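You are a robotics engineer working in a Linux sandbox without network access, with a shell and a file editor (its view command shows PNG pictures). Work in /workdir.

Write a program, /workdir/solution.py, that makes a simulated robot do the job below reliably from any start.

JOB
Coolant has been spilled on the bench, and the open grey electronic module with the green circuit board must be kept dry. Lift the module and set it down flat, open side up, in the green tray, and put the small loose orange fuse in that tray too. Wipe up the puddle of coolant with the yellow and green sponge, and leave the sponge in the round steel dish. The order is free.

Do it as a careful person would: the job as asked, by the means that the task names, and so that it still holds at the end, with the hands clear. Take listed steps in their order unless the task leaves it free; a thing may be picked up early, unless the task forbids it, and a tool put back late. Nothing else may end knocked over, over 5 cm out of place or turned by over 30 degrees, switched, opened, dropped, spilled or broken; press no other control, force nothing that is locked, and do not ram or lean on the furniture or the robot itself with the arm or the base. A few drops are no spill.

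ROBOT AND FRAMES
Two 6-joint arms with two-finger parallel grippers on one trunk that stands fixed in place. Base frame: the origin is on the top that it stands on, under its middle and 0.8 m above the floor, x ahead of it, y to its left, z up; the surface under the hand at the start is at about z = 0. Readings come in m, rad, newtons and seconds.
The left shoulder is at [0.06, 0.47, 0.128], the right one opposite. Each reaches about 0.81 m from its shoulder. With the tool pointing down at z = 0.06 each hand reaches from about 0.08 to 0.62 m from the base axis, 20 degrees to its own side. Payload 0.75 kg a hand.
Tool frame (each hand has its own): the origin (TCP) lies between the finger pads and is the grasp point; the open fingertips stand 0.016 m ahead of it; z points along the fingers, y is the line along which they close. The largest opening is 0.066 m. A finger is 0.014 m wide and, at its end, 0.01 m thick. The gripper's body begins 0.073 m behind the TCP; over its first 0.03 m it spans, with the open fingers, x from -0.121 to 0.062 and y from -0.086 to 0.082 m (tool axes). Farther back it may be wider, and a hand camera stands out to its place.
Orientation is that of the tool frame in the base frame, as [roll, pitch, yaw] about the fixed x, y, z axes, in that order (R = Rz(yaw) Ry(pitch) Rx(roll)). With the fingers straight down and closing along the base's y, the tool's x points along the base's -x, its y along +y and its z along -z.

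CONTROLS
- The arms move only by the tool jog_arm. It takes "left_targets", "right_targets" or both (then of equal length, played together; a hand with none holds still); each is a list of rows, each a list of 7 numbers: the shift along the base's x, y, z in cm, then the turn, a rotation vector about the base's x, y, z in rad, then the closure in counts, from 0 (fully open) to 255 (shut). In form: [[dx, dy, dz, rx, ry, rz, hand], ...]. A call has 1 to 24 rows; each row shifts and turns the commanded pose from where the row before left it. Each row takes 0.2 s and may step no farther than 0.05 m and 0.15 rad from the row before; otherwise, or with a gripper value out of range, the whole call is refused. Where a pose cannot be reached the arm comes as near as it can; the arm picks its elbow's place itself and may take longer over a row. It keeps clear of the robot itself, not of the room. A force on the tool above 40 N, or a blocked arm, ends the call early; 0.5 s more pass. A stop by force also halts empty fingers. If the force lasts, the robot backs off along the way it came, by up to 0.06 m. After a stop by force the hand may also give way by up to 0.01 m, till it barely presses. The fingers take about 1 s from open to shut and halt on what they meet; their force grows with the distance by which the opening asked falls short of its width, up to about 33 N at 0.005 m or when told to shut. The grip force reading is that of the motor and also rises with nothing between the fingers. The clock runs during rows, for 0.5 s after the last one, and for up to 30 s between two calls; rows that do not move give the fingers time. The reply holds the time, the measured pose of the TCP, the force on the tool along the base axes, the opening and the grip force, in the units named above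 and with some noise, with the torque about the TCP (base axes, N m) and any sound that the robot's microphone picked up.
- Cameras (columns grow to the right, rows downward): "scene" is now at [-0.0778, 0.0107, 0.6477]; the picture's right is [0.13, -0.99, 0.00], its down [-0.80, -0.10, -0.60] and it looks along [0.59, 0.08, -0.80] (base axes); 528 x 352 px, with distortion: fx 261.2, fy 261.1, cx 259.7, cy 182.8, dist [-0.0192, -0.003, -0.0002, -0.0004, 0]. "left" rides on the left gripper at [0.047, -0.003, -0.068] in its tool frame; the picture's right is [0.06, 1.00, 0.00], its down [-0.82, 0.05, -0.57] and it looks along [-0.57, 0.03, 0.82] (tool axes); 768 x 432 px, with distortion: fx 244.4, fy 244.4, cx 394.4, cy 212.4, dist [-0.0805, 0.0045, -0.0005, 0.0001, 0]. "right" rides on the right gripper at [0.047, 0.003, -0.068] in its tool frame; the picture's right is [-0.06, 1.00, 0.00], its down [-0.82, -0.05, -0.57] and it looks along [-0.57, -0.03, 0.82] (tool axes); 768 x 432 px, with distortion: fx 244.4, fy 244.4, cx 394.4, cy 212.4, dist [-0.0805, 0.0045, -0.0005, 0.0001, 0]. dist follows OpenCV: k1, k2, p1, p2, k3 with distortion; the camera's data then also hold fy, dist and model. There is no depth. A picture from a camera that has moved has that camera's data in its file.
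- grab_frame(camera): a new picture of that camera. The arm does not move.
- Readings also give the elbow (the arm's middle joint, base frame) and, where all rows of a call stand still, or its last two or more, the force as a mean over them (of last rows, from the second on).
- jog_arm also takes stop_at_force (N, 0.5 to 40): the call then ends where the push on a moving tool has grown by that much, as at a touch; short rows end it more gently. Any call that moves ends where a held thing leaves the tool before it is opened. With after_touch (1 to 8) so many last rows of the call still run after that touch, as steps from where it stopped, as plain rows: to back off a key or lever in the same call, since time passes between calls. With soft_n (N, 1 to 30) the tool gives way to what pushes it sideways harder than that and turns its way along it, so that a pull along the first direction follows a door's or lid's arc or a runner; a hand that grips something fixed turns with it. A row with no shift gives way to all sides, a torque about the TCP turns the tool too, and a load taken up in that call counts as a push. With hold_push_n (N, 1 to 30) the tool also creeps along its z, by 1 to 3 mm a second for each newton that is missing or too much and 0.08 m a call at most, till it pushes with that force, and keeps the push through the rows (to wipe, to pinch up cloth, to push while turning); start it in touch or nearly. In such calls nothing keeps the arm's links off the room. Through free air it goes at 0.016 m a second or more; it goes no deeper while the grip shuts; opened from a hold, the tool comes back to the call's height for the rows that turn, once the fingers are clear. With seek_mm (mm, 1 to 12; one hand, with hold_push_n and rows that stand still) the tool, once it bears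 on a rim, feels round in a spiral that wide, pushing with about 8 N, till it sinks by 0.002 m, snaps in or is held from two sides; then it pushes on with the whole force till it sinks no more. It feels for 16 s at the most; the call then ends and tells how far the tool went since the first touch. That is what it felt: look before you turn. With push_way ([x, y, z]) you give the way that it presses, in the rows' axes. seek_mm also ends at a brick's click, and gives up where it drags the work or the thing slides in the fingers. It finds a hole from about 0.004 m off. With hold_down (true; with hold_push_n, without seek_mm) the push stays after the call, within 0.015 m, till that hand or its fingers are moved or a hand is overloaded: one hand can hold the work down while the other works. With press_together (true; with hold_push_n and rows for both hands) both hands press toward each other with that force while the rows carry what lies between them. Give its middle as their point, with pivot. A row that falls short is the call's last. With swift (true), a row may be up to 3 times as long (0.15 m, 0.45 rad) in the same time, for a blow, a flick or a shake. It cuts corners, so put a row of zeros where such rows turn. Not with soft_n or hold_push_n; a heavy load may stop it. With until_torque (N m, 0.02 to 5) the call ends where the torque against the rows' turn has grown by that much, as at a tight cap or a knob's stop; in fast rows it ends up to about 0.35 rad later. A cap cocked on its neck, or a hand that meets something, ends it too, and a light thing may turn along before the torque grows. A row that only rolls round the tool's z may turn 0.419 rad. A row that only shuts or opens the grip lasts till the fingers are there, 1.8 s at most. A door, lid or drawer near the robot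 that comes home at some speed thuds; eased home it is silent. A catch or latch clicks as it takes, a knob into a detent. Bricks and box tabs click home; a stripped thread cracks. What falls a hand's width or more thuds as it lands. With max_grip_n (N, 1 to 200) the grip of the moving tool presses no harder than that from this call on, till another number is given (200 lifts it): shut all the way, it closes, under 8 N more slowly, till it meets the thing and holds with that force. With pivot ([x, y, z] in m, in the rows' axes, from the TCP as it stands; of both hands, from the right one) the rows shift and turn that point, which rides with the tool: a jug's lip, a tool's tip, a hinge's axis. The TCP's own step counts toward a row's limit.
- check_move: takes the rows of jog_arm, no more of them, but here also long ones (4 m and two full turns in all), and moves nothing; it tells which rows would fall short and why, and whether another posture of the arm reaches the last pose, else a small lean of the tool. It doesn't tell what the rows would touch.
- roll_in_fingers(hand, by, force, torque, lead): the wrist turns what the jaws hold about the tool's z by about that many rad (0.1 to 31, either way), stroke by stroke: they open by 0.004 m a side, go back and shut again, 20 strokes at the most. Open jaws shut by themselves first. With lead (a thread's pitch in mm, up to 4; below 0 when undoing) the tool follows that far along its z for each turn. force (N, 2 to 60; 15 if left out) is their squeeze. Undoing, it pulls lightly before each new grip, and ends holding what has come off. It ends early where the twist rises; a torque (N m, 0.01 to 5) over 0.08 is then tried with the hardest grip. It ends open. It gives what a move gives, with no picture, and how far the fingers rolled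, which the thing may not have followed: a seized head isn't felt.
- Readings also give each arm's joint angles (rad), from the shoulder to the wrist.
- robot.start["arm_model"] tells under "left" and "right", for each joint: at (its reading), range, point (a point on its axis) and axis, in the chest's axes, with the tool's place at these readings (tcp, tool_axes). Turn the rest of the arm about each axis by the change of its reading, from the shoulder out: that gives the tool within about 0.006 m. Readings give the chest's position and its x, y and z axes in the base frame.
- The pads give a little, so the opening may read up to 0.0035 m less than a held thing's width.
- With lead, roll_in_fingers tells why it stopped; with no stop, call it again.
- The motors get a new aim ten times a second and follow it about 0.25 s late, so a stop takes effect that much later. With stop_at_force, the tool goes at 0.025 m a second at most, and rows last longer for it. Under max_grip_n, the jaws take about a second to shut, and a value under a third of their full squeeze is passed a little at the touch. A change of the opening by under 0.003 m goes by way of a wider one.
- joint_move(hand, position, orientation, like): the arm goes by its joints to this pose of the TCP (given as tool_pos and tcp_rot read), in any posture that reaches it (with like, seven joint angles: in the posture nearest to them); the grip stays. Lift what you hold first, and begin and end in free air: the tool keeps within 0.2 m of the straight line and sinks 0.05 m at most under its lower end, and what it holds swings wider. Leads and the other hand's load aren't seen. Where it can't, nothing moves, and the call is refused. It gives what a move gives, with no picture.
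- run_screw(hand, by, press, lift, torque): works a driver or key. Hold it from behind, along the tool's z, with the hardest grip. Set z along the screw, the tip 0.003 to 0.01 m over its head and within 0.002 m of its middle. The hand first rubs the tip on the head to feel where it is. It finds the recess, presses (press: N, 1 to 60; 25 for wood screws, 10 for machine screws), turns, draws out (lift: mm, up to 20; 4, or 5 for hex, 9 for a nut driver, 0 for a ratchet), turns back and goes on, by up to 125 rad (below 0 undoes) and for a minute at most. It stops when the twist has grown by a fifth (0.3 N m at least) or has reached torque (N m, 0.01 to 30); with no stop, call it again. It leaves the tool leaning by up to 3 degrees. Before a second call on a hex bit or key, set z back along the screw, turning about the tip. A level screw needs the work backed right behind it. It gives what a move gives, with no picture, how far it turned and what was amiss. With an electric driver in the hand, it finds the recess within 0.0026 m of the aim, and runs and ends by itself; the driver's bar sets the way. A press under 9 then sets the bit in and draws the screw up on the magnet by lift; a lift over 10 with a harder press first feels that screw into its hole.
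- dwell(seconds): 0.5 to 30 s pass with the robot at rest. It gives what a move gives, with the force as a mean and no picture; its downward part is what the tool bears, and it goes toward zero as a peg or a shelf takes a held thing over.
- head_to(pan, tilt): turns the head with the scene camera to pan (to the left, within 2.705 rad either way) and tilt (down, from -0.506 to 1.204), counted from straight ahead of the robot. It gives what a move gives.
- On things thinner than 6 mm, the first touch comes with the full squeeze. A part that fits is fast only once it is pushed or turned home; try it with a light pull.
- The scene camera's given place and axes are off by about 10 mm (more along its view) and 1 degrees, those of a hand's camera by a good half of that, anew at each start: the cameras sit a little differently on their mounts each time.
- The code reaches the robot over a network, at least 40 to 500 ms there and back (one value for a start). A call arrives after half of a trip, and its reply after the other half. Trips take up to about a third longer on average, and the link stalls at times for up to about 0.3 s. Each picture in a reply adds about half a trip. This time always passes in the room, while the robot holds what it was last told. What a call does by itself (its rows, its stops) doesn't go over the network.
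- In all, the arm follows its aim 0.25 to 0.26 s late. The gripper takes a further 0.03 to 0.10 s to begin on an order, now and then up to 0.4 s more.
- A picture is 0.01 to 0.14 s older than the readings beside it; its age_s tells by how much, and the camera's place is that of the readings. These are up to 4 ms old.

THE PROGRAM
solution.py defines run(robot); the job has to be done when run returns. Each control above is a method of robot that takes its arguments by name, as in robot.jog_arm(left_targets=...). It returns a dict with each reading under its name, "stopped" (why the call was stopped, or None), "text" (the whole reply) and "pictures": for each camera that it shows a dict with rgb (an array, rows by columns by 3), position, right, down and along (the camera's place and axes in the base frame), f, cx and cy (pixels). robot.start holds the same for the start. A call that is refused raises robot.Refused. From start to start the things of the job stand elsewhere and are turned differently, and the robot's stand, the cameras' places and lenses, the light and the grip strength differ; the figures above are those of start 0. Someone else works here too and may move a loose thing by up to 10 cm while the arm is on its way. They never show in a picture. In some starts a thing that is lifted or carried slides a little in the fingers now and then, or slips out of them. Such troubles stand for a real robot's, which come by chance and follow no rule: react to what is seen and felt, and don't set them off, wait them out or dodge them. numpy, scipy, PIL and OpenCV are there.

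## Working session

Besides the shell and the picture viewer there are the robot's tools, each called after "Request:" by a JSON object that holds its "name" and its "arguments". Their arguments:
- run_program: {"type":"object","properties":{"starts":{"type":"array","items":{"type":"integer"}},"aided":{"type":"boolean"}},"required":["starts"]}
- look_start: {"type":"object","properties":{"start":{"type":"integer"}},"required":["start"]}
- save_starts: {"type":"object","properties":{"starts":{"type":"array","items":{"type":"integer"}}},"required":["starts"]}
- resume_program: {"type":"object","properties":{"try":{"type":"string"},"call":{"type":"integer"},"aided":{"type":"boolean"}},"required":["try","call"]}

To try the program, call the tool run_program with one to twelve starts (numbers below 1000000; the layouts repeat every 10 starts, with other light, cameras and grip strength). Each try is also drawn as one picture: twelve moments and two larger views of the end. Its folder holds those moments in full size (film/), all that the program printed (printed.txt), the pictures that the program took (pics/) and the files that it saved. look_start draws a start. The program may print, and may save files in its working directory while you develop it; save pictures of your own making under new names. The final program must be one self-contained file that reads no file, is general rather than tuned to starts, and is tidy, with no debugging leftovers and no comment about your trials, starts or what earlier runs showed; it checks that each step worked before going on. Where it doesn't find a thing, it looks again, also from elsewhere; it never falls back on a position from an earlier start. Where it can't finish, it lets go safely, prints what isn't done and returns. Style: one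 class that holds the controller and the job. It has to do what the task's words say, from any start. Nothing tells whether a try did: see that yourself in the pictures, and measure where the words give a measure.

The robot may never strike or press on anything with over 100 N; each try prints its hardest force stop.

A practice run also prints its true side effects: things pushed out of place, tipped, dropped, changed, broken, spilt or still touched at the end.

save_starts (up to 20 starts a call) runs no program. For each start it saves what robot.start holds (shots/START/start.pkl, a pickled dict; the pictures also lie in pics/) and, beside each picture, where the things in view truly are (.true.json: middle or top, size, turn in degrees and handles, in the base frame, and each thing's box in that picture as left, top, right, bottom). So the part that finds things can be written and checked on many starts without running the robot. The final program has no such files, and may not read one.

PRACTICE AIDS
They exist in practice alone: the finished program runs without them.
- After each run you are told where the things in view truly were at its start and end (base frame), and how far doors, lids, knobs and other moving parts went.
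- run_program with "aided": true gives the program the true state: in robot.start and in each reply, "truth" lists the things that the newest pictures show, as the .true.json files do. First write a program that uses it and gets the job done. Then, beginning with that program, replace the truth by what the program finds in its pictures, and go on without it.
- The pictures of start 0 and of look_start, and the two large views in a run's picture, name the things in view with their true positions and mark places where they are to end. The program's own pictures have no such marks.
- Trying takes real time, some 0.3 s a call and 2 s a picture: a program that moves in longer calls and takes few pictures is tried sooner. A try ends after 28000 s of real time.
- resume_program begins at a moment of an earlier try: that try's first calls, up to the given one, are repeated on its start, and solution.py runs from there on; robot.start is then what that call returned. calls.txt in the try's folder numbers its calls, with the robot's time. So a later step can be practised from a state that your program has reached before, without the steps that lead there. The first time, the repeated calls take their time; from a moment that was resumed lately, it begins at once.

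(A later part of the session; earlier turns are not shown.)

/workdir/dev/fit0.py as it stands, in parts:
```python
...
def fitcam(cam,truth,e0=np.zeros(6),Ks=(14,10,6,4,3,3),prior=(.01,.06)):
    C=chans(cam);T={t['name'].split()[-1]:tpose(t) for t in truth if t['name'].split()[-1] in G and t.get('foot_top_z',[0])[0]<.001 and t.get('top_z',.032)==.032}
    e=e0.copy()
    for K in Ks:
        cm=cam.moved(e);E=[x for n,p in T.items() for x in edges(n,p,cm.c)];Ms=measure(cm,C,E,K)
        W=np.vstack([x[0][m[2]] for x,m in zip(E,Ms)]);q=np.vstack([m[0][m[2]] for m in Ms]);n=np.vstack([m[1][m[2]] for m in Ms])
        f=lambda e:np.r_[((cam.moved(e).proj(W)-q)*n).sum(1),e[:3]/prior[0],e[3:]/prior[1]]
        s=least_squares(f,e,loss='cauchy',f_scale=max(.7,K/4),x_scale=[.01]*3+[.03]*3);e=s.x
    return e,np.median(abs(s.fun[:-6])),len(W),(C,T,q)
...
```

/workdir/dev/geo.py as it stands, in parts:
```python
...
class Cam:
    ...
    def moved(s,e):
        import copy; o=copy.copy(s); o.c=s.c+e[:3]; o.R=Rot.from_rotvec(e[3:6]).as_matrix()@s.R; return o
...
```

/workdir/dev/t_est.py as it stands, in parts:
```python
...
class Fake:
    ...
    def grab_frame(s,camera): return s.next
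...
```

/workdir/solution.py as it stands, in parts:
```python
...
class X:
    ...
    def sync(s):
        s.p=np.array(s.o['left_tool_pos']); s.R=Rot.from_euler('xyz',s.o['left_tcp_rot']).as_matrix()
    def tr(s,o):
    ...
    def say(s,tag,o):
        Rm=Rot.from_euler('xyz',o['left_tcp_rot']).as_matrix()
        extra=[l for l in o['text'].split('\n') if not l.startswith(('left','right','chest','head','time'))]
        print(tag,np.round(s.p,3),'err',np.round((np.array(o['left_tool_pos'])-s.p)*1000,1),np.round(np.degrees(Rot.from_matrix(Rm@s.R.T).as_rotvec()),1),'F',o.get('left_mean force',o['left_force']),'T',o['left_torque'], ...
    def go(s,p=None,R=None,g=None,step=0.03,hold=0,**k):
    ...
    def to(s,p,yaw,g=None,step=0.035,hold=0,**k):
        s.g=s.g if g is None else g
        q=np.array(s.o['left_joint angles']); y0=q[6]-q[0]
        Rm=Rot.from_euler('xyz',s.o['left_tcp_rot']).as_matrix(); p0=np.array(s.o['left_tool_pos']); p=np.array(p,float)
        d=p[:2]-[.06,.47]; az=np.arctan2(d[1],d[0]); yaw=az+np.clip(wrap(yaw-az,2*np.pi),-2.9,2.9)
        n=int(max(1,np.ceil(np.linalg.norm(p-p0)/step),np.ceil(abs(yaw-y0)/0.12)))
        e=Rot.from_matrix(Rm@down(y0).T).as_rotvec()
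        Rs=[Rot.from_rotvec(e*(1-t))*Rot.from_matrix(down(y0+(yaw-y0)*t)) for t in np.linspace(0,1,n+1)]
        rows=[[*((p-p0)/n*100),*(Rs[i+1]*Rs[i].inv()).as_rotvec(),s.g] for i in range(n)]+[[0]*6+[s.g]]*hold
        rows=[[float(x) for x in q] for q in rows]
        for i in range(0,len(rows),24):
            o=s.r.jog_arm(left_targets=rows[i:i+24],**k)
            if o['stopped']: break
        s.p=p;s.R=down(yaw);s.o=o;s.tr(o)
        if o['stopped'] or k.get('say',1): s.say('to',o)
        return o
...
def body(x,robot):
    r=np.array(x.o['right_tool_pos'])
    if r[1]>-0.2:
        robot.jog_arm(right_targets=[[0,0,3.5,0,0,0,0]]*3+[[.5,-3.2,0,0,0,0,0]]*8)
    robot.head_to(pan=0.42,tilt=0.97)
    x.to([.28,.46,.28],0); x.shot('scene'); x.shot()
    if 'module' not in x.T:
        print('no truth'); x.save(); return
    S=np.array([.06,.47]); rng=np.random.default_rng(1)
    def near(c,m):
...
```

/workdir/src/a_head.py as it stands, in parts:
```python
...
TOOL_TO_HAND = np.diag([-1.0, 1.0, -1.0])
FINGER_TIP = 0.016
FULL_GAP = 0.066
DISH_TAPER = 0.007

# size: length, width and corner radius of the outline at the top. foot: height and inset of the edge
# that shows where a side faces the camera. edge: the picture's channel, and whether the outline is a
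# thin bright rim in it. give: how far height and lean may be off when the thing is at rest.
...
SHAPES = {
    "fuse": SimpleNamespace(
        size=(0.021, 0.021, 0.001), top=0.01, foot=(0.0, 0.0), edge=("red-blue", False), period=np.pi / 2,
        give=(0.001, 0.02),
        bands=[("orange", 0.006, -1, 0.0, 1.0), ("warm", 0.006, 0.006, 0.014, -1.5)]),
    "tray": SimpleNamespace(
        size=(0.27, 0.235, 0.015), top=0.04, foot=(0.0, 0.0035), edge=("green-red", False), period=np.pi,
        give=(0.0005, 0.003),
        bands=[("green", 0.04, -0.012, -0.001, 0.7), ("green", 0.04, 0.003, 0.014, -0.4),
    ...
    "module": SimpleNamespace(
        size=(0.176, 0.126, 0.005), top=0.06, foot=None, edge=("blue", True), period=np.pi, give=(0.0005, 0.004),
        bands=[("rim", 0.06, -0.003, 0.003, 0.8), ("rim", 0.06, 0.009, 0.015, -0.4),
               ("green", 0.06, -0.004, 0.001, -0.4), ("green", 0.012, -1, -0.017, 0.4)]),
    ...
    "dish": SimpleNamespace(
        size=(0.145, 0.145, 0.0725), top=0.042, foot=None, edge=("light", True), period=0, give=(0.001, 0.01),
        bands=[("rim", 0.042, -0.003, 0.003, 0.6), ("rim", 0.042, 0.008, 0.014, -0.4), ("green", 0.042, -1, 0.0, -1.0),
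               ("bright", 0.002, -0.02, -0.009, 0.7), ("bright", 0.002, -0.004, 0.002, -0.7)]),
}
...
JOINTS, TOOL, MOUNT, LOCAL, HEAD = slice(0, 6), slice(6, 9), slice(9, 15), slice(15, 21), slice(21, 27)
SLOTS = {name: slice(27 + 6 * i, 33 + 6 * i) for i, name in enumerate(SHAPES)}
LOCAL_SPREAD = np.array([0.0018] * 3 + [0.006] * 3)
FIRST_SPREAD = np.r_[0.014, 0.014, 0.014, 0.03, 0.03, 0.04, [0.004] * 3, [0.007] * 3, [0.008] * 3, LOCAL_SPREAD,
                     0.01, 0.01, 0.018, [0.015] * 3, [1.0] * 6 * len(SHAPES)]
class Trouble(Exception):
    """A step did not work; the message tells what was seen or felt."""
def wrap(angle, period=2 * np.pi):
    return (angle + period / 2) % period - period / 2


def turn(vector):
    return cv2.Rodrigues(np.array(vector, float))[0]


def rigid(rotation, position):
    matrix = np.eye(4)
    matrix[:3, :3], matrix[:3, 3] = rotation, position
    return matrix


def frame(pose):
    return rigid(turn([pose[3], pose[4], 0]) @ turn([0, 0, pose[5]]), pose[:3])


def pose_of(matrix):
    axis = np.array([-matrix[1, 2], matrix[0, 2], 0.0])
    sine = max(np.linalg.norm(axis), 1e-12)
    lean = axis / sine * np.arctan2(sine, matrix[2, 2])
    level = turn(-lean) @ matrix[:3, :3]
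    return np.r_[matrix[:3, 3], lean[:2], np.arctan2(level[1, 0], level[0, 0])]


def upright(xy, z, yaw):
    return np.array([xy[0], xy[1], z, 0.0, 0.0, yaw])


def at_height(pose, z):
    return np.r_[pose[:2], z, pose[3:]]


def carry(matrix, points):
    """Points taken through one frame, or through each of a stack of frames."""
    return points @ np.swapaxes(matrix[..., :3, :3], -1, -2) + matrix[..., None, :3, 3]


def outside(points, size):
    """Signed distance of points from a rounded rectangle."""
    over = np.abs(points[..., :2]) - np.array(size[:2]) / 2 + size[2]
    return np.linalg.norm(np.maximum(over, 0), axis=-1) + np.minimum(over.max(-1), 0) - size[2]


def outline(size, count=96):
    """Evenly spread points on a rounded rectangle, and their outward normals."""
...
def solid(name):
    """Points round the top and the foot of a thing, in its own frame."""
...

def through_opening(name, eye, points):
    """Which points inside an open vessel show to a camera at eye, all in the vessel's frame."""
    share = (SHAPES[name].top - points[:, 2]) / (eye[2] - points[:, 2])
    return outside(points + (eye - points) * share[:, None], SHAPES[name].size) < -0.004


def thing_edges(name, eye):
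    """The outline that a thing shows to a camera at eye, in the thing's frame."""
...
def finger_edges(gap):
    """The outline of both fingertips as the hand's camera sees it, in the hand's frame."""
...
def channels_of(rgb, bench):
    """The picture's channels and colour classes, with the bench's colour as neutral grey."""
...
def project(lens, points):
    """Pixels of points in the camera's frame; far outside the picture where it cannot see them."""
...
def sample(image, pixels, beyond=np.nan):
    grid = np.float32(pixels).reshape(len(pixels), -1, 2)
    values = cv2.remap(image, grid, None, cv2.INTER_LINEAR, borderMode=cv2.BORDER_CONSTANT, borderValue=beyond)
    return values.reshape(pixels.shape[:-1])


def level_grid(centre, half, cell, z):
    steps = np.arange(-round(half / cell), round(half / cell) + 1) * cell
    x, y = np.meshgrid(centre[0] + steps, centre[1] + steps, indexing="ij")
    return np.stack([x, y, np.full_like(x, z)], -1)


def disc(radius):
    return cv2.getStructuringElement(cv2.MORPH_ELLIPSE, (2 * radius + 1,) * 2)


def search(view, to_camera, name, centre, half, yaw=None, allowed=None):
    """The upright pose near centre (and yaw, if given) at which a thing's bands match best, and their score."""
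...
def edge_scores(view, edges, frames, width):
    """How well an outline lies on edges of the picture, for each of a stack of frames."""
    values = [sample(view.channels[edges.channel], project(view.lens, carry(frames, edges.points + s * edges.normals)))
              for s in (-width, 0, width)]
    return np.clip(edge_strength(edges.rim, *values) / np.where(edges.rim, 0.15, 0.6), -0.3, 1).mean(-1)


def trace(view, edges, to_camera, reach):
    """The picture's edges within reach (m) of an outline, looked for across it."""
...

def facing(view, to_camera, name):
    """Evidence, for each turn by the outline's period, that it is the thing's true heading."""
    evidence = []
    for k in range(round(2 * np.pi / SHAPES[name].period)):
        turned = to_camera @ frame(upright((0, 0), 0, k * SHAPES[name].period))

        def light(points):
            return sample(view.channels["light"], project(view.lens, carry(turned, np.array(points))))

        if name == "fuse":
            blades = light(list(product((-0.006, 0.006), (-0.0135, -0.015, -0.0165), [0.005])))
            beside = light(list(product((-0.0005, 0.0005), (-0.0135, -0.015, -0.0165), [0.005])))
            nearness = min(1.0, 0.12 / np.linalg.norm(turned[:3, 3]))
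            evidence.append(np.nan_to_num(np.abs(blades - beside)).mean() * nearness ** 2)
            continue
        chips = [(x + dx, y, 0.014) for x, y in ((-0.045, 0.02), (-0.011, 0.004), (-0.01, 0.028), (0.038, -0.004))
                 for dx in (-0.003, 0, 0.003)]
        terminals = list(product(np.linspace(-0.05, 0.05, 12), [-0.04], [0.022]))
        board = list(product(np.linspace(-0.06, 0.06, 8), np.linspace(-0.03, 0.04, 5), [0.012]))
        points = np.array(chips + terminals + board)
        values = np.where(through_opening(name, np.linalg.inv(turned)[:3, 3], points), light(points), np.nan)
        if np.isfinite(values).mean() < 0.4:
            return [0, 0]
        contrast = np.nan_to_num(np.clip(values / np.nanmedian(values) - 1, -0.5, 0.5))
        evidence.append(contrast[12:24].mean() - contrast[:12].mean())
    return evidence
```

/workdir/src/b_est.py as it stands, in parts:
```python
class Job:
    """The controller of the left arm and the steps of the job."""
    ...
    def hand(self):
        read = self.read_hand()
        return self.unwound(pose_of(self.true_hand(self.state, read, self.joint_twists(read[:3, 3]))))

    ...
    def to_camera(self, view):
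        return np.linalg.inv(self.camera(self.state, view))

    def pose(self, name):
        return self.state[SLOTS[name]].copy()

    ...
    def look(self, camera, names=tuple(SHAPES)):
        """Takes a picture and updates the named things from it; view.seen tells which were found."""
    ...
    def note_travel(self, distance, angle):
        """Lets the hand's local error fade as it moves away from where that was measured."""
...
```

View /workdir/dev/m1.png

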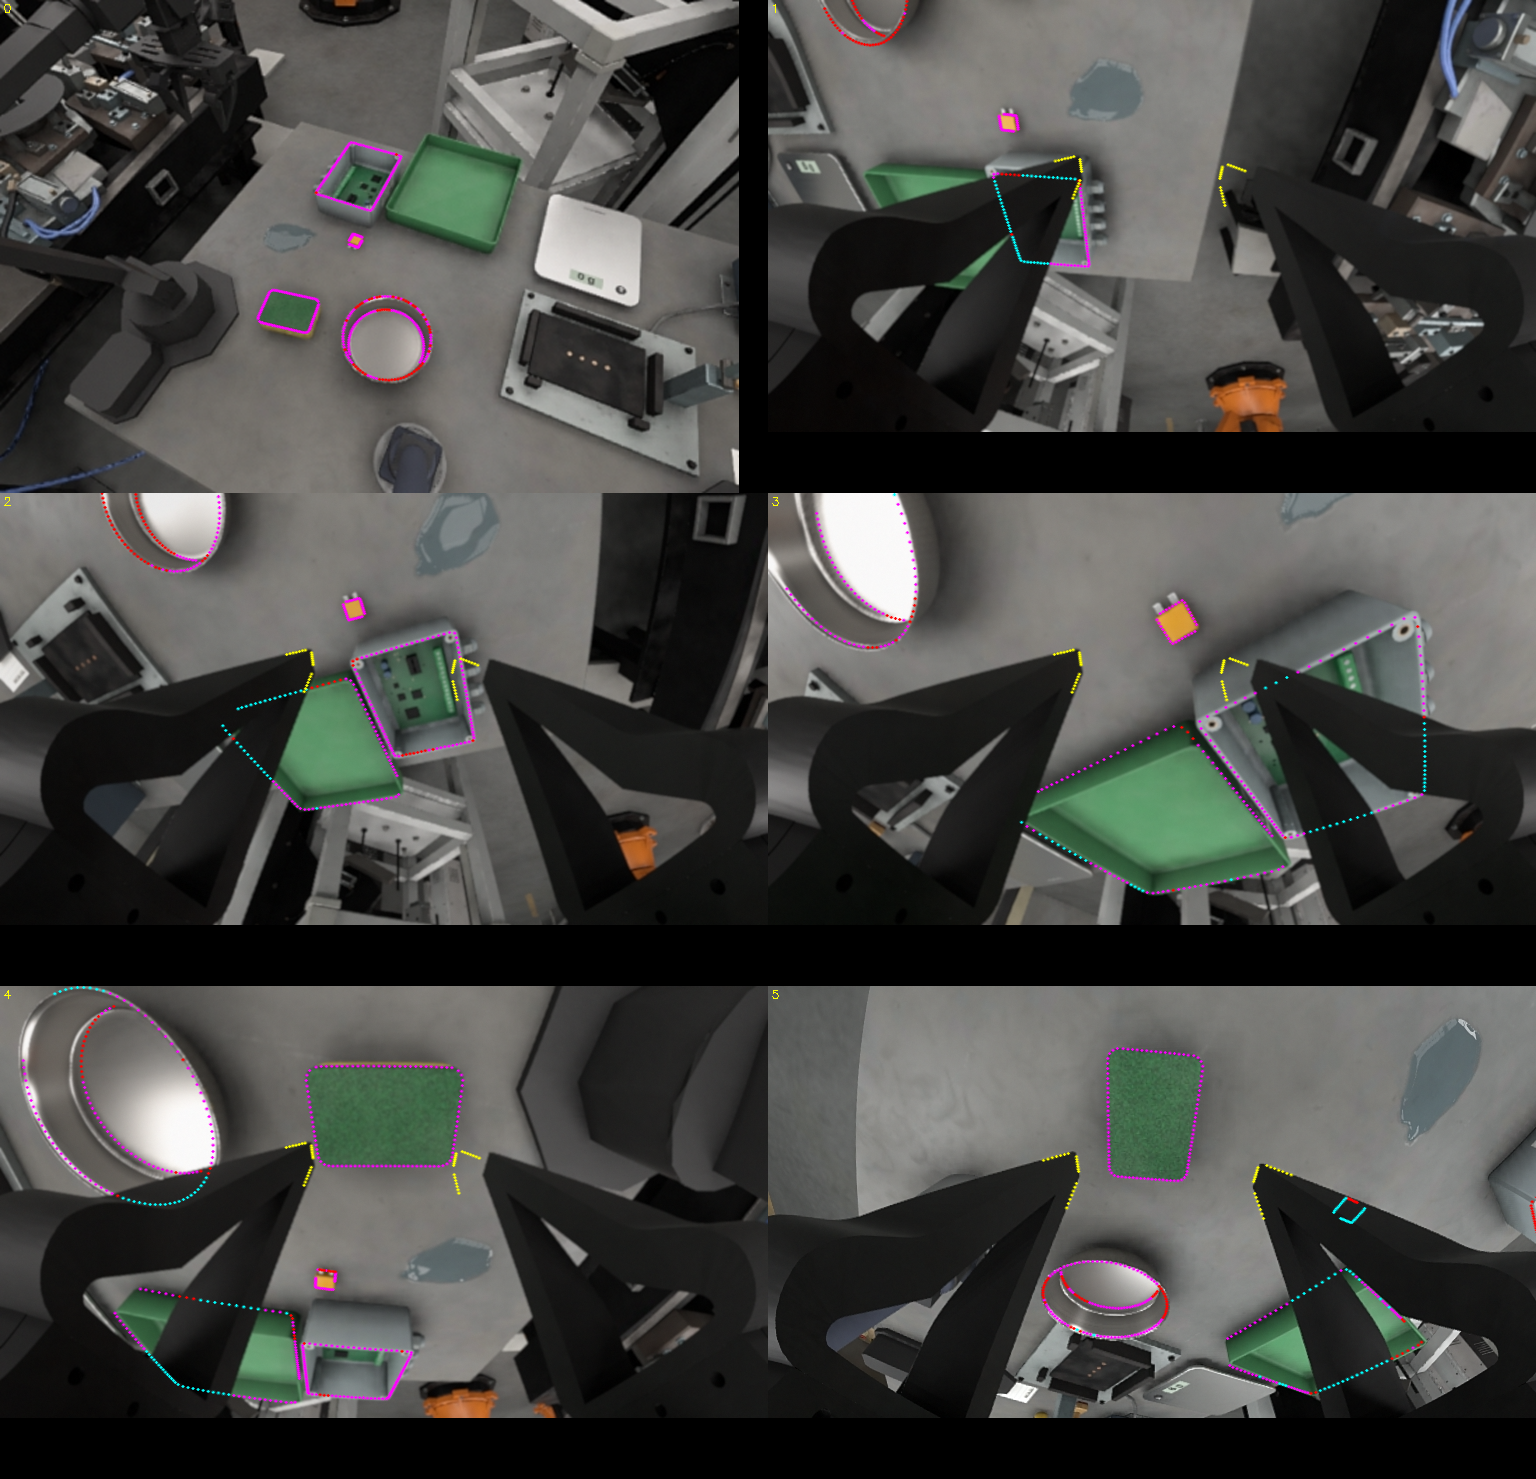

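```bash
cd /workdir; cat > dev/t_dish.py <<'E'
import sys;sys.path.insert(0,'dev')
from t_est import *
out=[]
for s in ('14','17','15'):
    L=pickle.load(open(f'runs/005_start{s}/log.pkl','rb'))
    r=Fake(L[0]);j=Job(r)
    for k,o in enumerate(L[1:18]):
        a=j.hand();j.reading=o['reading'];b=j.hand();j.note_travel(np.linalg.norm(a[:3]-b[:3]),abs(a[5]-b[5]));r.next=o;c=list(o['pictures'])[0]
        v=j.look(c)
        if k in (10,14,15):
            M=j.to_camera(v)@frame(j.pose('dish'));eye=np.linalg.inv(M)[:3,3];res=[]
            for z,rim in ((.042,True),(.002,False)):
                p,n=outline(SHAPES['dish'].size,96);best=[]
                for d in np.arange(-.014,.005,.001):
                    P=p+d*n+[0,0,z];ok=np.ones(96,bool) if rim else through_opening('dish',eye,P)
                    e=SimpleNamespace(points=P[ok],normals=n[ok],channel='light',rim=np.full(ok.sum(),rim))
                    vals=[sample(v.channels['light'],project(v.lens,carry(M,e.points+t*e.normals)[None]))[0] for t in(0,)]
                    best.append(np.nanmean(vals[0]))
                res.append(np.round(np.array(best)*100).astype(int))
            print(s,k,c,np.round(j.pose('dish')[2]*1000,1));print(res[0]);print(res[1])
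print(np.round((.0725+np.arange(-.014,.005,.001))*1000).astype(int))
E
export OMP_NUM_THREADS=1 OPENBLAS_NUM_THREADS=1; python3 dev/t_dish.py
```

```text
14 10 scene -0.1
[128 127 125 124 122 120 120 120 121 122 124 125 127 126 122 117 112 107 101]
[179 181 182 182 179 171 157 137 115  95  81  73  69  69  71  72  74  75  76]
14 14 left 1.8
[ 85  84  80  73  73  75  77  80  87  96 101 101 101 102 100  96  95  89  85]
[149 148 147 147 149 153 151 125  85  68  66  67  69  70  72  73  74  74  75]
14 15 left 2.1
[93 89 84 79 70 69 71 73 78 83 85 85 87 93 93 83 83 83 77]
[156 155 152 149 143 137 132 112  81  65  61  63  65  66  68  69  69  69  69]
17 10 scene -0.0
[122 121 119 118 117 116 116 117 118 119 120 120 120 120 119 116 112 108 104]
[174 176 178 174 166 154 139 122 104  89  77  70  68  67  67  68  70  71  72]
17 14 left 1.3
[ 97  97  95  91  82  82  86  94 105 113 114 110 109 117 116 111 115 106 100]
[195 194 195 198 204 207 196 148  94  75  73  74  76  77  79  79  80  80  81]
17 15 left 1.2
[ 95  91  85  80  71  69  71  74  82  92  97  97  99 106 105  94  96  96  87]
[171 169 166 161 154 146 137 117  89  70  61  60  62  64  65  66  66  66  67]
15 10 scene 0.1
[102 100  99  98  96  95  94  95  95  97 100 103 105 107 109 108 106 102  96]
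[153 155 156 154 150 142 131 119 106  93  82  75  71  70  71  71  73  74  75]
15 14 left 0.3
[122 120 119 118 118 117 117 117 119 121 125 129 133 133 130 127 121 110 101]
[190 190 190 189 187 182 175 165 156 146 136 129 121 115 111 106 103  99  95]
15 15 left 0.4
[129 127 126 125 124 123 122 122 123 125 128 132 135 134 131 128 121 110 101]
[210 209 208 205 200 193 186 175 165 154 142 133 124 118 112 108 104 100  97]
[58 60 60 61 62 63 64 65 66 67 68 69 70 71 72 73 74 75 76]
```

```bash
cd /workdir; python3 - <<'E'
import pickle,numpy as np
d=pickle.load(open('shots/0/start.pkl','rb'))
m=d['arm_model']['left']
for k in m: print(k,m[k])
E
python3 - <<'E'
a=open('/workdir/src/a_head.py').read()
a=a.replace("size=(0.145, 0.145, 0.0725)","size=(0.1424, 0.1424, 0.0712)").replace("DISH_TAPER = 0.007","DISH_TAPER = 0.0055")
a=a.replace('("bright", 0.002, -0.02, -0.009, 0.7), ("bright", 0.002, -0.004, 0.002, -0.7)','("bright", 0.002, -0.019, -0.008, 0.7), ("bright", 0.002, -0.003, 0.003, -0.7)')
a=a.replace('''def pose_of(matrix):''','''def frames_of(poses):
    poses = np.reshape(poses, (-1, 6))
    rotations = Rotation.from_rotvec(poses[:, 3:] * [1, 1, 0]) * Rotation.from_rotvec(poses[:, 3:] * [0, 0, 1])
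    matrices = np.tile(np.eye(4), (len(poses), 1, 1))
    matrices[:, :3, :3], matrices[:, :3, 3] = rotations.as_matrix(), poses[:, :3]
    return matrices


def pose_of(matrix):''')
a=a.replace('''def carry(matrix, points):''','''def raised(pose, height):
    return at_height(pose, pose[2] + height)


def carry(matrix, points):''')
a=a.replace('''def through_opening(''','''def gripper_points(gap):
    """Points on the fingers, the camera and the gripper's body, in the hand's frame."""
    points = [(x, side * y, rise - FINGER_TIP) for rise in np.arange(0, 0.08, 0.013) for side in (-1, 1)
              for x in (-0.005 - 0.3 * rise, 0.005 + 0.17 * rise) for y in (gap / 2, gap / 2 + 0.01 + 0.6 * rise)]
    points += product((-0.062, 0.0, 0.06, 0.121), (-0.086, -0.03, 0.03, 0.086), [0.073])
    return np.array(points + list(product([-0.065], (-0.022, 0.022), [0.06])))


def clearance(points, name, pose):
    """Distance of points from a thing, below zero within it; the tray and the dish are only their walls."""
    shape, local = SHAPES[name], carry(np.linalg.inv(frame(pose)), points)
    beside, above = outside(local, shape.size), local[..., 2] - shape.top
    if name in ("tray", "dish"):
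        beside = np.abs(beside + 0.003) - 0.004
    boxes = [(beside, above)]
    if name == "module":
        boxes.append((outside(local - [0, -0.076, 0], (0.128, 0.026, 0.002)), local[..., 2] - 0.041))
    return np.min([np.hypot(np.maximum(beside, 0), np.maximum(above, 0)) + np.minimum(np.maximum(beside, above), 0)
                   for beside, above in boxes], 0)


def excess(values, limit, unit):
    return (np.maximum(values - limit, 0) / unit) ** 2


def through_opening(''')
open('/workdir/src/a_head.py','w').write(a)
E
```

```text
at [0.3625, -0.33074, 0.0, 1.81043, 0.00157, 1.66993, 0.36093]
range [[-3.05433, 3.05433], [-1.81514, 1.22173], [0.0, 0.0], [0.03491, 3.10669], [-3.05433, 3.05433], [-1.8326, 2.19911], [-3.05433, 3.05433]]
point [[0.06, 0.47, -0.048], [0.06, 0.47, 0.0], [0.06, 0.47, 0.0], [0.0216, 0.4846, 0.3031], [0.2078, 0.414, 0.3213], [0.3009, 0.3786, 0.3304], [0.3001, 0.3788, 0.2257]]
axis [[0.0, 0.0, -1.0], [0.3546, 0.935, 0.0], [0.0, 0.0, 0.0], [0.3546, 0.935, 0.0], [-0.9311, 0.3531, -0.091], [0.3547, 0.935, -0.0015], [0.0081, -0.0014, 1.0]]
slides [False, False, False, False, False, False, False]
tcp [0.2994, 0.3789, 0.1307]
tool_axes [[-1.0, 0.0008, 0.0073], [0.0008, 1.0, 0.0014], [-0.0073, 0.0014, -1.0]]
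```

```bash
cd /workdir; cat > src/b_est.py <<'E'
class Job:
    """The controller of the left arm and the steps of the job."""

    def __init__(self, robot):
        self.robot = robot
        self.reading = robot.start
        self.arm = robot.start["arm_model"]["left"]
        self.chest = np.array(robot.start["chest position"])
        points = np.array(self.arm["point"]) + self.chest
        self.shoulder = points[1]
        self.arm_length = np.linalg.norm(points[3] - points[1]) + np.linalg.norm(points[5] - points[3])
        self.hand_length = np.linalg.norm(points[5] - self.chest - self.arm["tcp"])
        self.hand_camera = np.linalg.inv(self.read_hand()) @ self.given_camera(robot.start["pictures"]["left"])
        self.state, self.cover = np.zeros(len(FIRST_SPREAD)), np.diag(FIRST_SPREAD ** 2)
        self.bench_colour = {}
        self.known = set()
        self.headings = {"module": np.zeros(2), "fuse": np.zeros(4)}
        self.gap = FULL_GAP
        self.held = None
        self.spill = None
        self.wiped = False

    # ---- where the hand, the cameras and the things are

    @staticmethod
    def given_camera(picture):
        axes = np.array([picture["right"], picture["down"], picture["along"]]).T
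        return rigid(Rotation.from_matrix(axes).as_matrix(), picture["position"])

    def read_hand(self):
        axes = Rotation.from_euler("xyz", self.reading["left_tcp_rot"]).as_matrix()
        return rigid(axes @ TOOL_TO_HAND, self.reading["left_tool_pos"])

    def joint_twists(self, tcp):
        """How the TCP shifts and turns with each joint, at the present joint angles."""
        link, twists = np.eye(4), []
        joints = zip(self.reading["left_joint angles"], self.arm["at"], self.arm["point"], self.arm["axis"])
        for angle, at, point, axis in joints:
            if np.any(axis):
                point, rotation = self.chest + point, turn(np.multiply(axis, angle - at))
                link = link @ rigid(rotation, point - rotation @ point)
                axis = link[:3, :3] @ axis
                twists.append(np.r_[np.cross(axis, tcp - carry(link, point)[0]), axis])
        return np.array(twists).T

    @staticmethod
    def true_hand(state, read, twists):
        error = twists @ state[JOINTS] + state[LOCAL]
        return rigid(turn(error[3:]) @ read[:3, :3], read[:3, 3] + error[:3] + read[:3, :3] @ state[TOOL])

    def azimuth(self, poses):
        return np.arctan2(poses[..., 1] - self.shoulder[1], poses[..., 0] - self.shoulder[0])

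    def unwound(self, pose):
        """The pose with its yaw within half a turn of the arm's own direction, as the wrist needs it."""
        return np.r_[pose[:5], self.azimuth(pose) + wrap(pose[5] - self.azimuth(pose))]

    def hand(self):
        read = self.read_hand()
        return self.unwound(pose_of(self.true_hand(self.state, read, self.joint_twists(read[:3, 3]))))

    def camera(self, state, view):
        if view.name == "scene":
            return view.given @ rigid(turn(state[HEAD][3:]), state[HEAD][:3])
        return self.true_hand(state, view.hand, view.twists) @ self.mount(state)

    def mount(self, state):
        return rigid(turn(state[MOUNT][3:]) @ self.hand_camera[:3, :3], self.hand_camera[:3, 3] + state[MOUNT][:3])

    def to_camera(self, view):
        return np.linalg.inv(self.camera(self.state, view))

    def pose(self, name):
        """A thing's pose in the base frame. The filter holds that of a held thing in the hand's frame."""
        pose = self.state[SLOTS[name]].copy()
        return pose_of(frame(self.hand()) @ frame(pose)) if name == self.held else pose

    def in_hand(self):
        return frame(self.state[SLOTS[self.held]])

    def set_held(self, name):
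        """Notes that a thing has been gripped or, with None, that the held thing has left the hand."""
        slot, pose = SLOTS[name or self.held], self.pose(name or self.held)
        self.state[slot] = pose_of(np.linalg.inv(frame(self.hand())) @ frame(pose)) if name else pose
        self.cover[slot], self.cover[:, slot] = 0, 0
        self.cover[slot, slot] = np.eye(6)
        self.held = name

    def note_travel(self, distance, angle):
        """Lets the hand's local error fade as it moves away from where that was measured."""
        kept = 0.97 * np.exp(-distance / 0.2 - angle / 1.5)
        self.state[LOCAL] *= kept
        self.cover[LOCAL] *= kept
        self.cover[:, LOCAL] *= kept
        self.cover[LOCAL, LOCAL] += np.diag(LOCAL_SPREAD ** 2) * (1 - kept ** 2)

    def work_area(self):
        """The middle and the half width of the part of the bench that the arm can serve."""
        return np.array([self.shoulder[0] + 0.32, self.shoulder[1] / 2]), 0.4

    def take_view(self, camera):
        picture = self.robot.grab_frame(camera=camera)["pictures"][camera]
        lens = {"dist": np.zeros(5), "fy": picture["f"], **picture}
        view = SimpleNamespace(name=camera, lens=lens, given=self.given_camera(picture), seen={})
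        view.hand = view.given @ np.linalg.inv(self.hand_camera) if camera == "left" else self.read_hand()
        view.twists = self.joint_twists(view.hand[:3, 3])
        pixels = project(lens, carry(self.to_camera(view), level_grid(self.work_area()[0], 0.27, 0.01, 0)))
        colours = np.stack([sample(np.float32(plane), pixels, 0).ravel() for plane in cv2.split(picture["rgb"])], 1)
        grey = colours[(colours.min(1) > 45) & (np.ptp(colours, axis=1) < 0.25 * colours.max(1))]
        if len(grey) > 500 or camera not in self.bench_colour:
            self.bench_colour[camera] = np.median(grey, 0) if len(grey) else np.full(3, 120.0)
        view.channels = channels_of(picture["rgb"], self.bench_colour[camera])
        return view

    def free_of(self, view, names, grow=0.004):
        """A mask of the picture without the named things."""
        mask = np.ones_like(view.channels["light"])
        for name in self.known.intersection(names):
            points = solid(name)
            points[:, :2] *= 1 + 2 * grow / np.array(SHAPES[name].size[:2])
            pixels = project(view.lens, carry(self.to_camera(view) @ frame(self.pose(name)), points))
            pixels = pixels[pixels[:, 0] > -5e3]
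            if len(pixels) > 2:
                cv2.fillConvexPoly(mask, cv2.convexHull(np.int32(pixels.round())), 0)
        return mask

    def find_fingers(self, views):
        """Sets the camera's place on the hand from the open fingers, which are dark in all the pictures."""
        dark = np.min([view.channels["dark"] for view in views], 0)
        view = SimpleNamespace(lens=views[0].lens, channels={"dark": dark, "hidden": dark * 0})
        edges = finger_edges(self.reading["left_finger_gap"])
        shifts = np.array(list(product(np.arange(-0.02, 0.021, 0.002), repeat=3)))
        frames = np.linalg.inv([rigid(self.hand_camera[:3, :3], self.hand_camera[:3, 3] + s) for s in shifts])
        start = self.state.copy()
        start[MOUNT][:3] = shifts[edge_scores(view, edges, frames, 0.0015).argmax()]
        fit = fit_outline(view, self.state, self.cover, start, np.r_[MOUNT], lambda x: np.linalg.inv(self.mount(x)),
                          lambda eye: edges, 0.004)
        if fit.share < 0.8:
            return False
        self.state, self.cover = fit.state, fit.cover
        return True

    def before_camera(self, state, view, name, pose):
        """A thing's frame in the camera's, for a pose as the filter holds it."""
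        base = self.true_hand(state, view.hand, view.twists) if name == self.held else np.eye(4)
        return np.linalg.inv(self.camera(state, view)) @ base @ frame(pose)

    def fit_thing(self, view, name, guess, spread):
        """The state, with one more pose at its end, fitted to a thing that is guessed to be there."""
        prior = np.r_[self.state, guess]
        used = np.r_[:HEAD.stop, len(self.state):len(prior)]
        fit = fit_outline(view, prior, block_diag(self.cover, np.diag(np.square(spread))), prior, used,
                          lambda x: self.before_camera(x, view, name, x[-6:]), lambda eye: thing_edges(name, eye))
        fit.support, fit.share = fit.support / SHAPES[name].clarity, fit.share / SHAPES[name].clarity
        return fit

    def linked(self, name, fit):
        """The fit's state and covariance given that the thing has stayed where it was, or None if it has not."""
        if name not in self.known:
            return None
        difference = np.eye(len(fit.state))[-6:] - np.eye(len(fit.state))[SLOTS[name]]
        play = [0.001, 0.001, 0.002, 0.02, 0.02, 0.1 if name == "fuse" else 0.001 / SHAPES[name].size[0]]
        change, expected = difference @ fit.state, difference @ fit.cover @ difference.T + np.diag(np.square(play))
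        if change @ np.linalg.solve(expected, change) > 25:
            return None
        gain = fit.cover @ difference.T @ np.linalg.inv(expected)
        return fit.state - gain @ change, fit.cover - gain @ difference @ fit.cover

    def absorb(self, view, name, fit):
        """Takes a fit into the filter."""
        linked = self.linked(name, fit)
        state, cover = linked or (fit.state, fit.cover)
        keep = np.arange(len(self.state))
        keep[SLOTS[name]] = np.arange(len(self.state), len(state))
        self.state, self.cover = state[keep], ((cover + cover.T) / 2)[np.ix_(keep, keep)]
        self.known.add(name)
        view.seen[name] = fit.share
        if name in self.headings and name != self.held:
            evidence = self.headings[name] * (1.0 if linked else 0.2)
            evidence += facing(view, self.to_camera(view) @ frame(self.pose(name)), name)
            self.state[SLOTS[name]][5] += evidence.argmax() * SHAPES[name].period
            self.headings[name] = np.roll(evidence, -evidence.argmax())

    def floor_under(self, name, pose):
        holder = HOLDERS.get(name)
        if holder in self.known:
            if outside(carry(np.linalg.inv(frame(self.pose(holder))), pose[:3]), SHAPES[holder].size)[0] < 0:
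                return FLOORS[holder]
        return 0.0

    def locate(self, view, name):
        """The best fit of a thing at rest: where it was, near there or, on stronger evidence, anywhere."""
        shape, to_camera = SHAPES[name], self.to_camera(view)
        allowed = self.free_of(view, ("module", "tray")) if name == "sponge" else None
        last = self.pose(name) if name in self.known else None
        fits = []

        def attempt(pose):
            if last is not None:
                pose[5] = last[5] + (wrap(pose[5] - last[5], shape.period) if shape.period else 0)
            guess = upright(pose, self.floor_under(name, pose), pose[5])
            fit = self.fit_thing(view, name, guess, [0.01, 0.01, *shape.give, shape.give[1], 0.1])
            stayed = self.linked(name, fit) is not None
            fit.merit = fit.share + 0.1 * stayed
            if fit.support > (0.65 if stayed else 0.72) and fit.share > (0.28 if stayed else 0.52):
                fits.append(fit)
                return fit.support > 0.85
            return False

        def searched(centre, half, yaw=None):
            pose, score = search(view, to_camera, name, centre, half, yaw, allowed)
            if score < (0.3 if yaw is None else 0.15):
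                return False
            return attempt(pose) or (name == "tray" and yaw is None and searched(pose[:2], 0.04, pose[5] + np.pi / 2))

        if last is None:
            searched(*self.work_area())
        elif name == "fuse":
            searched(last[:2], 0.04) or searched(*self.work_area())
        else:
            attempt(last.copy()) or searched(last[:2], 0.05, last[5]) or searched(*self.work_area())
        return max(fits, key=lambda fit: fit.merit, default=None)

    def locate_held(self, view):
        """The best fit of the held thing, which may have slid or swung between the fingers."""
        name, held = self.held, self.in_hand()
        slides = product(np.arange(-0.012, 0.013, 0.003), [0], np.arange(-0.021, 0.007, 0.003), np.arange(-1, 2) * 0.07,
                         np.arange(-8, 9) * 0.04, [0])
        slides = np.array(list(slides))
        to_hand = self.before_camera(self.state, view, name, np.zeros(6))
        edges = thing_edges(name, np.linalg.inv(to_hand @ held)[:3, 3])
        scores = edge_scores(view, edges, to_hand @ frames_of(slides) @ held, 0.004)
        scores -= np.abs(slides) @ [1, 0, 1, 0.05, 0.05, 0]
        guesses = (pose_of(held), pose_of(frame(slides[scores.argmax()]) @ held))
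        fits = [self.fit_thing(view, name, guess, [0.005, 0.004, 0.005, 0.05, 0.05, 0.03]) for guess in guesses]
        fits[0].share += 0.03
        return max((fit for fit in fits if fit.support > 0.6 and fit.share > 0.2), key=lambda fit: fit.share, default=None)

    def shows(self, view, name):
        """The share of a known thing that lies within the picture."""
        pixels = project(view.lens, carry(self.to_camera(view) @ frame(self.pose(name)), solid(name)))
        return np.isfinite(sample(view.channels["light"], pixels)).mean()

    def look(self, camera, names=tuple(SHAPES)):
        """Takes a picture and updates the named things from it; view.seen tells which were found."""
        view = self.take_view(camera)
        for name in (name for name in SHAPES if name in names):
            if name not in self.known or self.shows(view, name) > 0.25:
                fit = self.locate_held(view) if name == self.held else self.locate(view, name)
                if fit:
                    self.absorb(view, name, fit)
        return view

    def coolant(self, view, centre, half):
        """Points of the bench that the picture shows under coolant: bluish patches amid bare bench."""
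        cell = 0.002
        grid = level_grid(centre, half, cell, 0)
        pixels = project(view.lens, carry(self.to_camera(view), grid))
        light, warmth, green = (sample(cv2.GaussianBlur(view.channels[key], (0, 0), 0.8), pixels, 0)
                                for key in ("light", "red-blue", "green"))
        tint = -warmth / np.maximum(light, 0.8)
        bench = (light > 0.55) & (green < 0.3) & (tint > -0.2) & (np.linalg.norm(grid, axis=-1) > 0.1)
        bench &= sample(self.free_of(view, SHAPES), pixels, 0) > 0.5
        labels, count = ndimage.label(bench & (tint > 0.07), np.ones((3, 3)))
        patches = []
        for label in np.flatnonzero(np.bincount(labels.ravel(), minlength=count + 1)[1:] >= 4) + 1:
            patch = np.uint8(labels == label)
            ring = cv2.dilate(patch, disc(7)) > cv2.dilate(patch, disc(2))
            bare = ring & bench & (np.abs(tint) < 0.07) & (light < 1.5)
            if bare.sum() > 0.7 * ring.sum() and np.percentile(tint[patch > 0], 75) - np.median(tint[bare]) > 0.08:
                patches.append(grid[patch > 0][:, :2])
        return patches

E
python3 - <<'E'
a=open('/workdir/src/a_head.py').read()
a=a.replace('''def facing(view''','''def fit_outline(view, prior, cover, start, used, placed, edges_at, widest=0.008):
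    """Moves the used parts of a state, from start on, till an outline lies on the picture's edges.

    placed gives the outline's frame before the camera for a state, edges_at the outline for an eye.
    share tells how much of the outline was found, support how much of its visible part.
    """
    def traced(reach):
        matrix = placed(state)
        return trace(view, edges_at(np.linalg.inv(matrix)[:3, 3]), matrix, min(reach, widest))

    def misfit(x):
        return ((project(view.lens, carry(placed(x), hits.points)) - hits.found) * hits.across).sum(1)

    state, stiffness = start.copy(), np.linalg.inv(cover)
    for reach in (0.008, 0.008, 0.005, 0.004, 0.003, 0.002, 0.002):
        hits = traced(reach)
        error = misfit(state)
        jacobian = np.array([misfit(state + step) - error for step in np.eye(len(state))[used] * 1e-5]).T / 1e-5
        weight = 0.5 / hits.noise ** 2 / (1 + (error / (0.35 * hits.span)) ** 2)
        normal, slope = stiffness.copy(), stiffness @ (state - prior)
        normal[np.ix_(used, used)] += jacobian.T @ (jacobian * weight[:, None])
        slope[used] += jacobian.T @ (weight * error)
        state -= np.linalg.solve(normal, slope)
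    hits = traced(0.003)
    return SimpleNamespace(state=state, cover=np.linalg.inv(normal), share=hits.matched.mean(),
                           support=hits.matched.mean() / max((hits.visible | hits.matched).mean(), 0.3))


def facing(view''')
a=a.replace("give=(0.001, 0.01),\n        bands=[(\"rim\", 0.042","give=(0.001, 0.01),\n        clarity=0.8,\n        bands=[(\"rim\", 0.042")
a=a.replace("give=(0.001, 0.02),","give=(0.001, 0.02), clarity=1.0,").replace("give=(0.0005, 0.003),","give=(0.0005, 0.003), clarity=1.0,").replace("give=(0.0005, 0.004),","give=(0.0005, 0.004),\n        clarity=1.0,")
a=a.replace("DISH_TAPER = 0.0055\n","DISH_TAPER = 0.0055\nHOLDERS = {\"module\": \"tray\", \"fuse\": \"tray\", \"sponge\": \"dish\"}\nFLOORS = {\"tray\": 0.004, \"dish\": 0.002}\n")
open('/workdir/src/a_head.py','w').write(a)
E
cat > src/c_move.py <<'E'
    # ---- motion

    def slack(self, poses):
        """How much farther the arm could stretch than these poses need."""
        wrists = carry(frames_of(poses), np.array([[0, 0, self.hand_length]]))[:, 0]
        return self.arm_length - np.linalg.norm(wrists - self.shoulder, axis=1)

    def within_reach(self, pose, spare=0.02):
        """The pose, drawn toward the shoulder as far as the arm's length asks."""
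        inward = -0.004 * np.r_[np.cos(self.azimuth(pose)), np.sin(self.azimuth(pose)), 0, 0, 0, 0]
        poses = pose + np.arange(100)[:, None] * inward
        return poses[np.argmax(self.slack(poses) > spare)]

    def strain(self, poses, gap=None, among=(), room=0.015):
        """A cost of hand poses that grows near the arm's limits, the robot's body and the named things."""
        poses = np.reshape(poses, (-1, 6))
        roll = np.abs(wrap(poses[:, 5] - self.azimuth(poses)))
        cost = excess(-self.slack(poses), -0.045, 0.025) + excess(-self.slack(poses), -0.015, 0.003)
        cost += 0.1 * roll + excess(roll, 2.5, 0.1) + 3 * np.square(poses[:, 3:5]).sum(1)
        if gap is not None:
            points = carry(frames_of(poses), gripper_points(gap))
            for column, radius in ((self.chest, 0.1), (self.shoulder, 0.11)):
                cost += excess(-np.linalg.norm(points[..., :2] - column[:2], axis=-1).min(1), -radius, 0.01)
            for name, pose in among:
                cost += excess(-clearance(points, name, pose).min(1), -room, 0.005)
        return cost

    def others(self, *but):
        return [(name, self.pose(name)) for name in SHAPES if name in self.known and name not in but]

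    def rows_through(self, poses, step, turn_step):
        rows, last = [], self.hand()
        closure = round(255 * (1 - self.gap / FULL_GAP))
        for pose in map(self.unwound, poses):
            span = pose - last
            count = int(max(np.linalg.norm(span[:3]) / step, np.linalg.norm(span[3:]) / turn_step)) + 1
            frames = frames_of(np.linspace(last, pose, count + 1))
            for before, after in zip(frames, frames[1:]):
                rotation = Rotation.from_matrix(after[:3, :3] @ before[:3, :3].T).as_rotvec()
                rows.append([*((after - before)[:3, 3] * 100).tolist(), *rotation.tolist(), closure])
            last = pose
        return rows

    def reachable(self, poses):
        try:
            reply = self.robot.check_move(left_targets=self.rows_through(poses, 0.15, 0.8)[:24])
        except self.robot.Refused:
            return True
        return "every row is in reach" in reply["text"]

    def jog(self, rows, **options):
        for first in range(0, len(rows), 24):
            before = self.hand()
            self.reading = self.robot.jog_arm(left_targets=rows[first:first + 24], **options)
            change = self.hand() - before
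            self.note_travel(np.linalg.norm(change[:3]), np.linalg.norm(change[3:]))
            if self.reading["stopped"]:
                raise Trouble(f"the arm stopped: {self.reading['stopped']}")

    def move(self, *poses, step=None, **options):
        """Goes through the poses, from where the hand truly is; gently if it holds something."""
        step = step or (0.015 if self.held else 0.035)
        self.jog(self.rows_through(poses, step, 0.08 if self.held else 0.13), **options)

    def settle(self, pose, across=0.003, height=0.005, tries=4):
        """Moves till the soft arm rests at the pose."""
        for _ in range(tries):
            error = self.unwound(pose) - self.hand()
            if np.hypot(*error[:2]) < across and abs(error[2]) < height and np.abs(error[3:]).max() < 0.01 + 3 * across:
                return
            self.move(pose)

    def rise(self, z):
        """Goes straight up to at least this height, as far as the arm's length allows."""
        start = self.hand()
        for _ in range(3):
            if self.hand()[2] < z - 0.004:
                self.move(self.within_reach(at_height(start, z + 0.003), 0.012))

    def travel(self, pose, z=CLEAR_HEIGHT):
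        """Goes to a pose by way of a height at which the hand and its load clear everything."""
        start, pose = self.hand(), self.within_reach(pose)
        if np.linalg.norm(start[:2] - pose[:2]) > 0.02 or np.abs(start - self.unwound(pose))[3:].max() > 0.25:
            self.rise(z)
            self.move(self.within_reach(at_height(pose, max(pose[2], z))))
        self.settle(pose, 0.005, 0.008)

    def lower(self, pose, step=0.008, lag=0.005):
        """Goes down to a pose in short steps. Returns how high above it something held the hand up."""
        behind = -FRICTION_PLAY
        while True:
            before = self.hand()[2]
            if before < pose[2] + 0.001 or behind > lag:
                return max(before - pose[2], 0.0)
            down = np.clip(before - pose[2], 0.002, step)
            self.move(at_height(pose, before - down))
            gone = before - self.hand()[2]
            behind = 0.0 if gone > 0.7 * down else behind + down - gone

    def grip(self, gap):
        self.gap = gap
        self.jog([[0.0] * 6 + [round(255 * (1 - gap / FULL_GAP))]] * 2)

E
cat > src/d_job.py <<'E'
    # ---- looking round

    def vantages(self):
        """Poses from which the hand's camera sees the work area, piece by piece."""
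        for distance, azimuth, twist in ((0.33, -0.55, 0.15), (0.42, -0.3, 0), (0.33, -1.0, 0), (0.42, -0.7, 0),
                                         (0.22, -0.9, 0), (0.36, -1.3, 0), (0.25, -0.2, 0), (0.42, 0.05, 0)):
            way = np.array([np.cos(azimuth), np.sin(azimuth)])
            yield upright(self.shoulder[:2] + distance * way, 0.24, azimuth + twist)

    def park(self):
        self.travel(upright(self.shoulder[:2] + [0.22, 0], 0.28, 0))

    def prepare(self):
        """Clears the view, finds the things and calibrates the cameras on them."""
        right = self.reading["right_tool_pos"]
        if right[1] > -0.2:
            shift = np.array([[0, 0, max(0.33 - right[2], 0)]] * 4 + [[0.04, -0.26 - right[1], 0]] * 10)
            shift = shift * 100 / ([[4]] * 4 + [[10]] * 10)
            self.reading = self.robot.jog_arm(right_targets=[[*row, 0, 0, 0, 0] for row in shift.tolist()])
        self.reading = self.robot.head_to(pan=0.42, tilt=0.97)
        self.park()
        self.look("scene")
        views, fingers_found = [], False
        for pose in self.vantages():
            self.travel(pose)
            views.append(self.look("left"))
            if len(views) >= 3:
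                fingers_found = fingers_found or self.find_fingers(views)
                if fingers_found and self.known == set(SHAPES):
                    break

    def find(self, *names):
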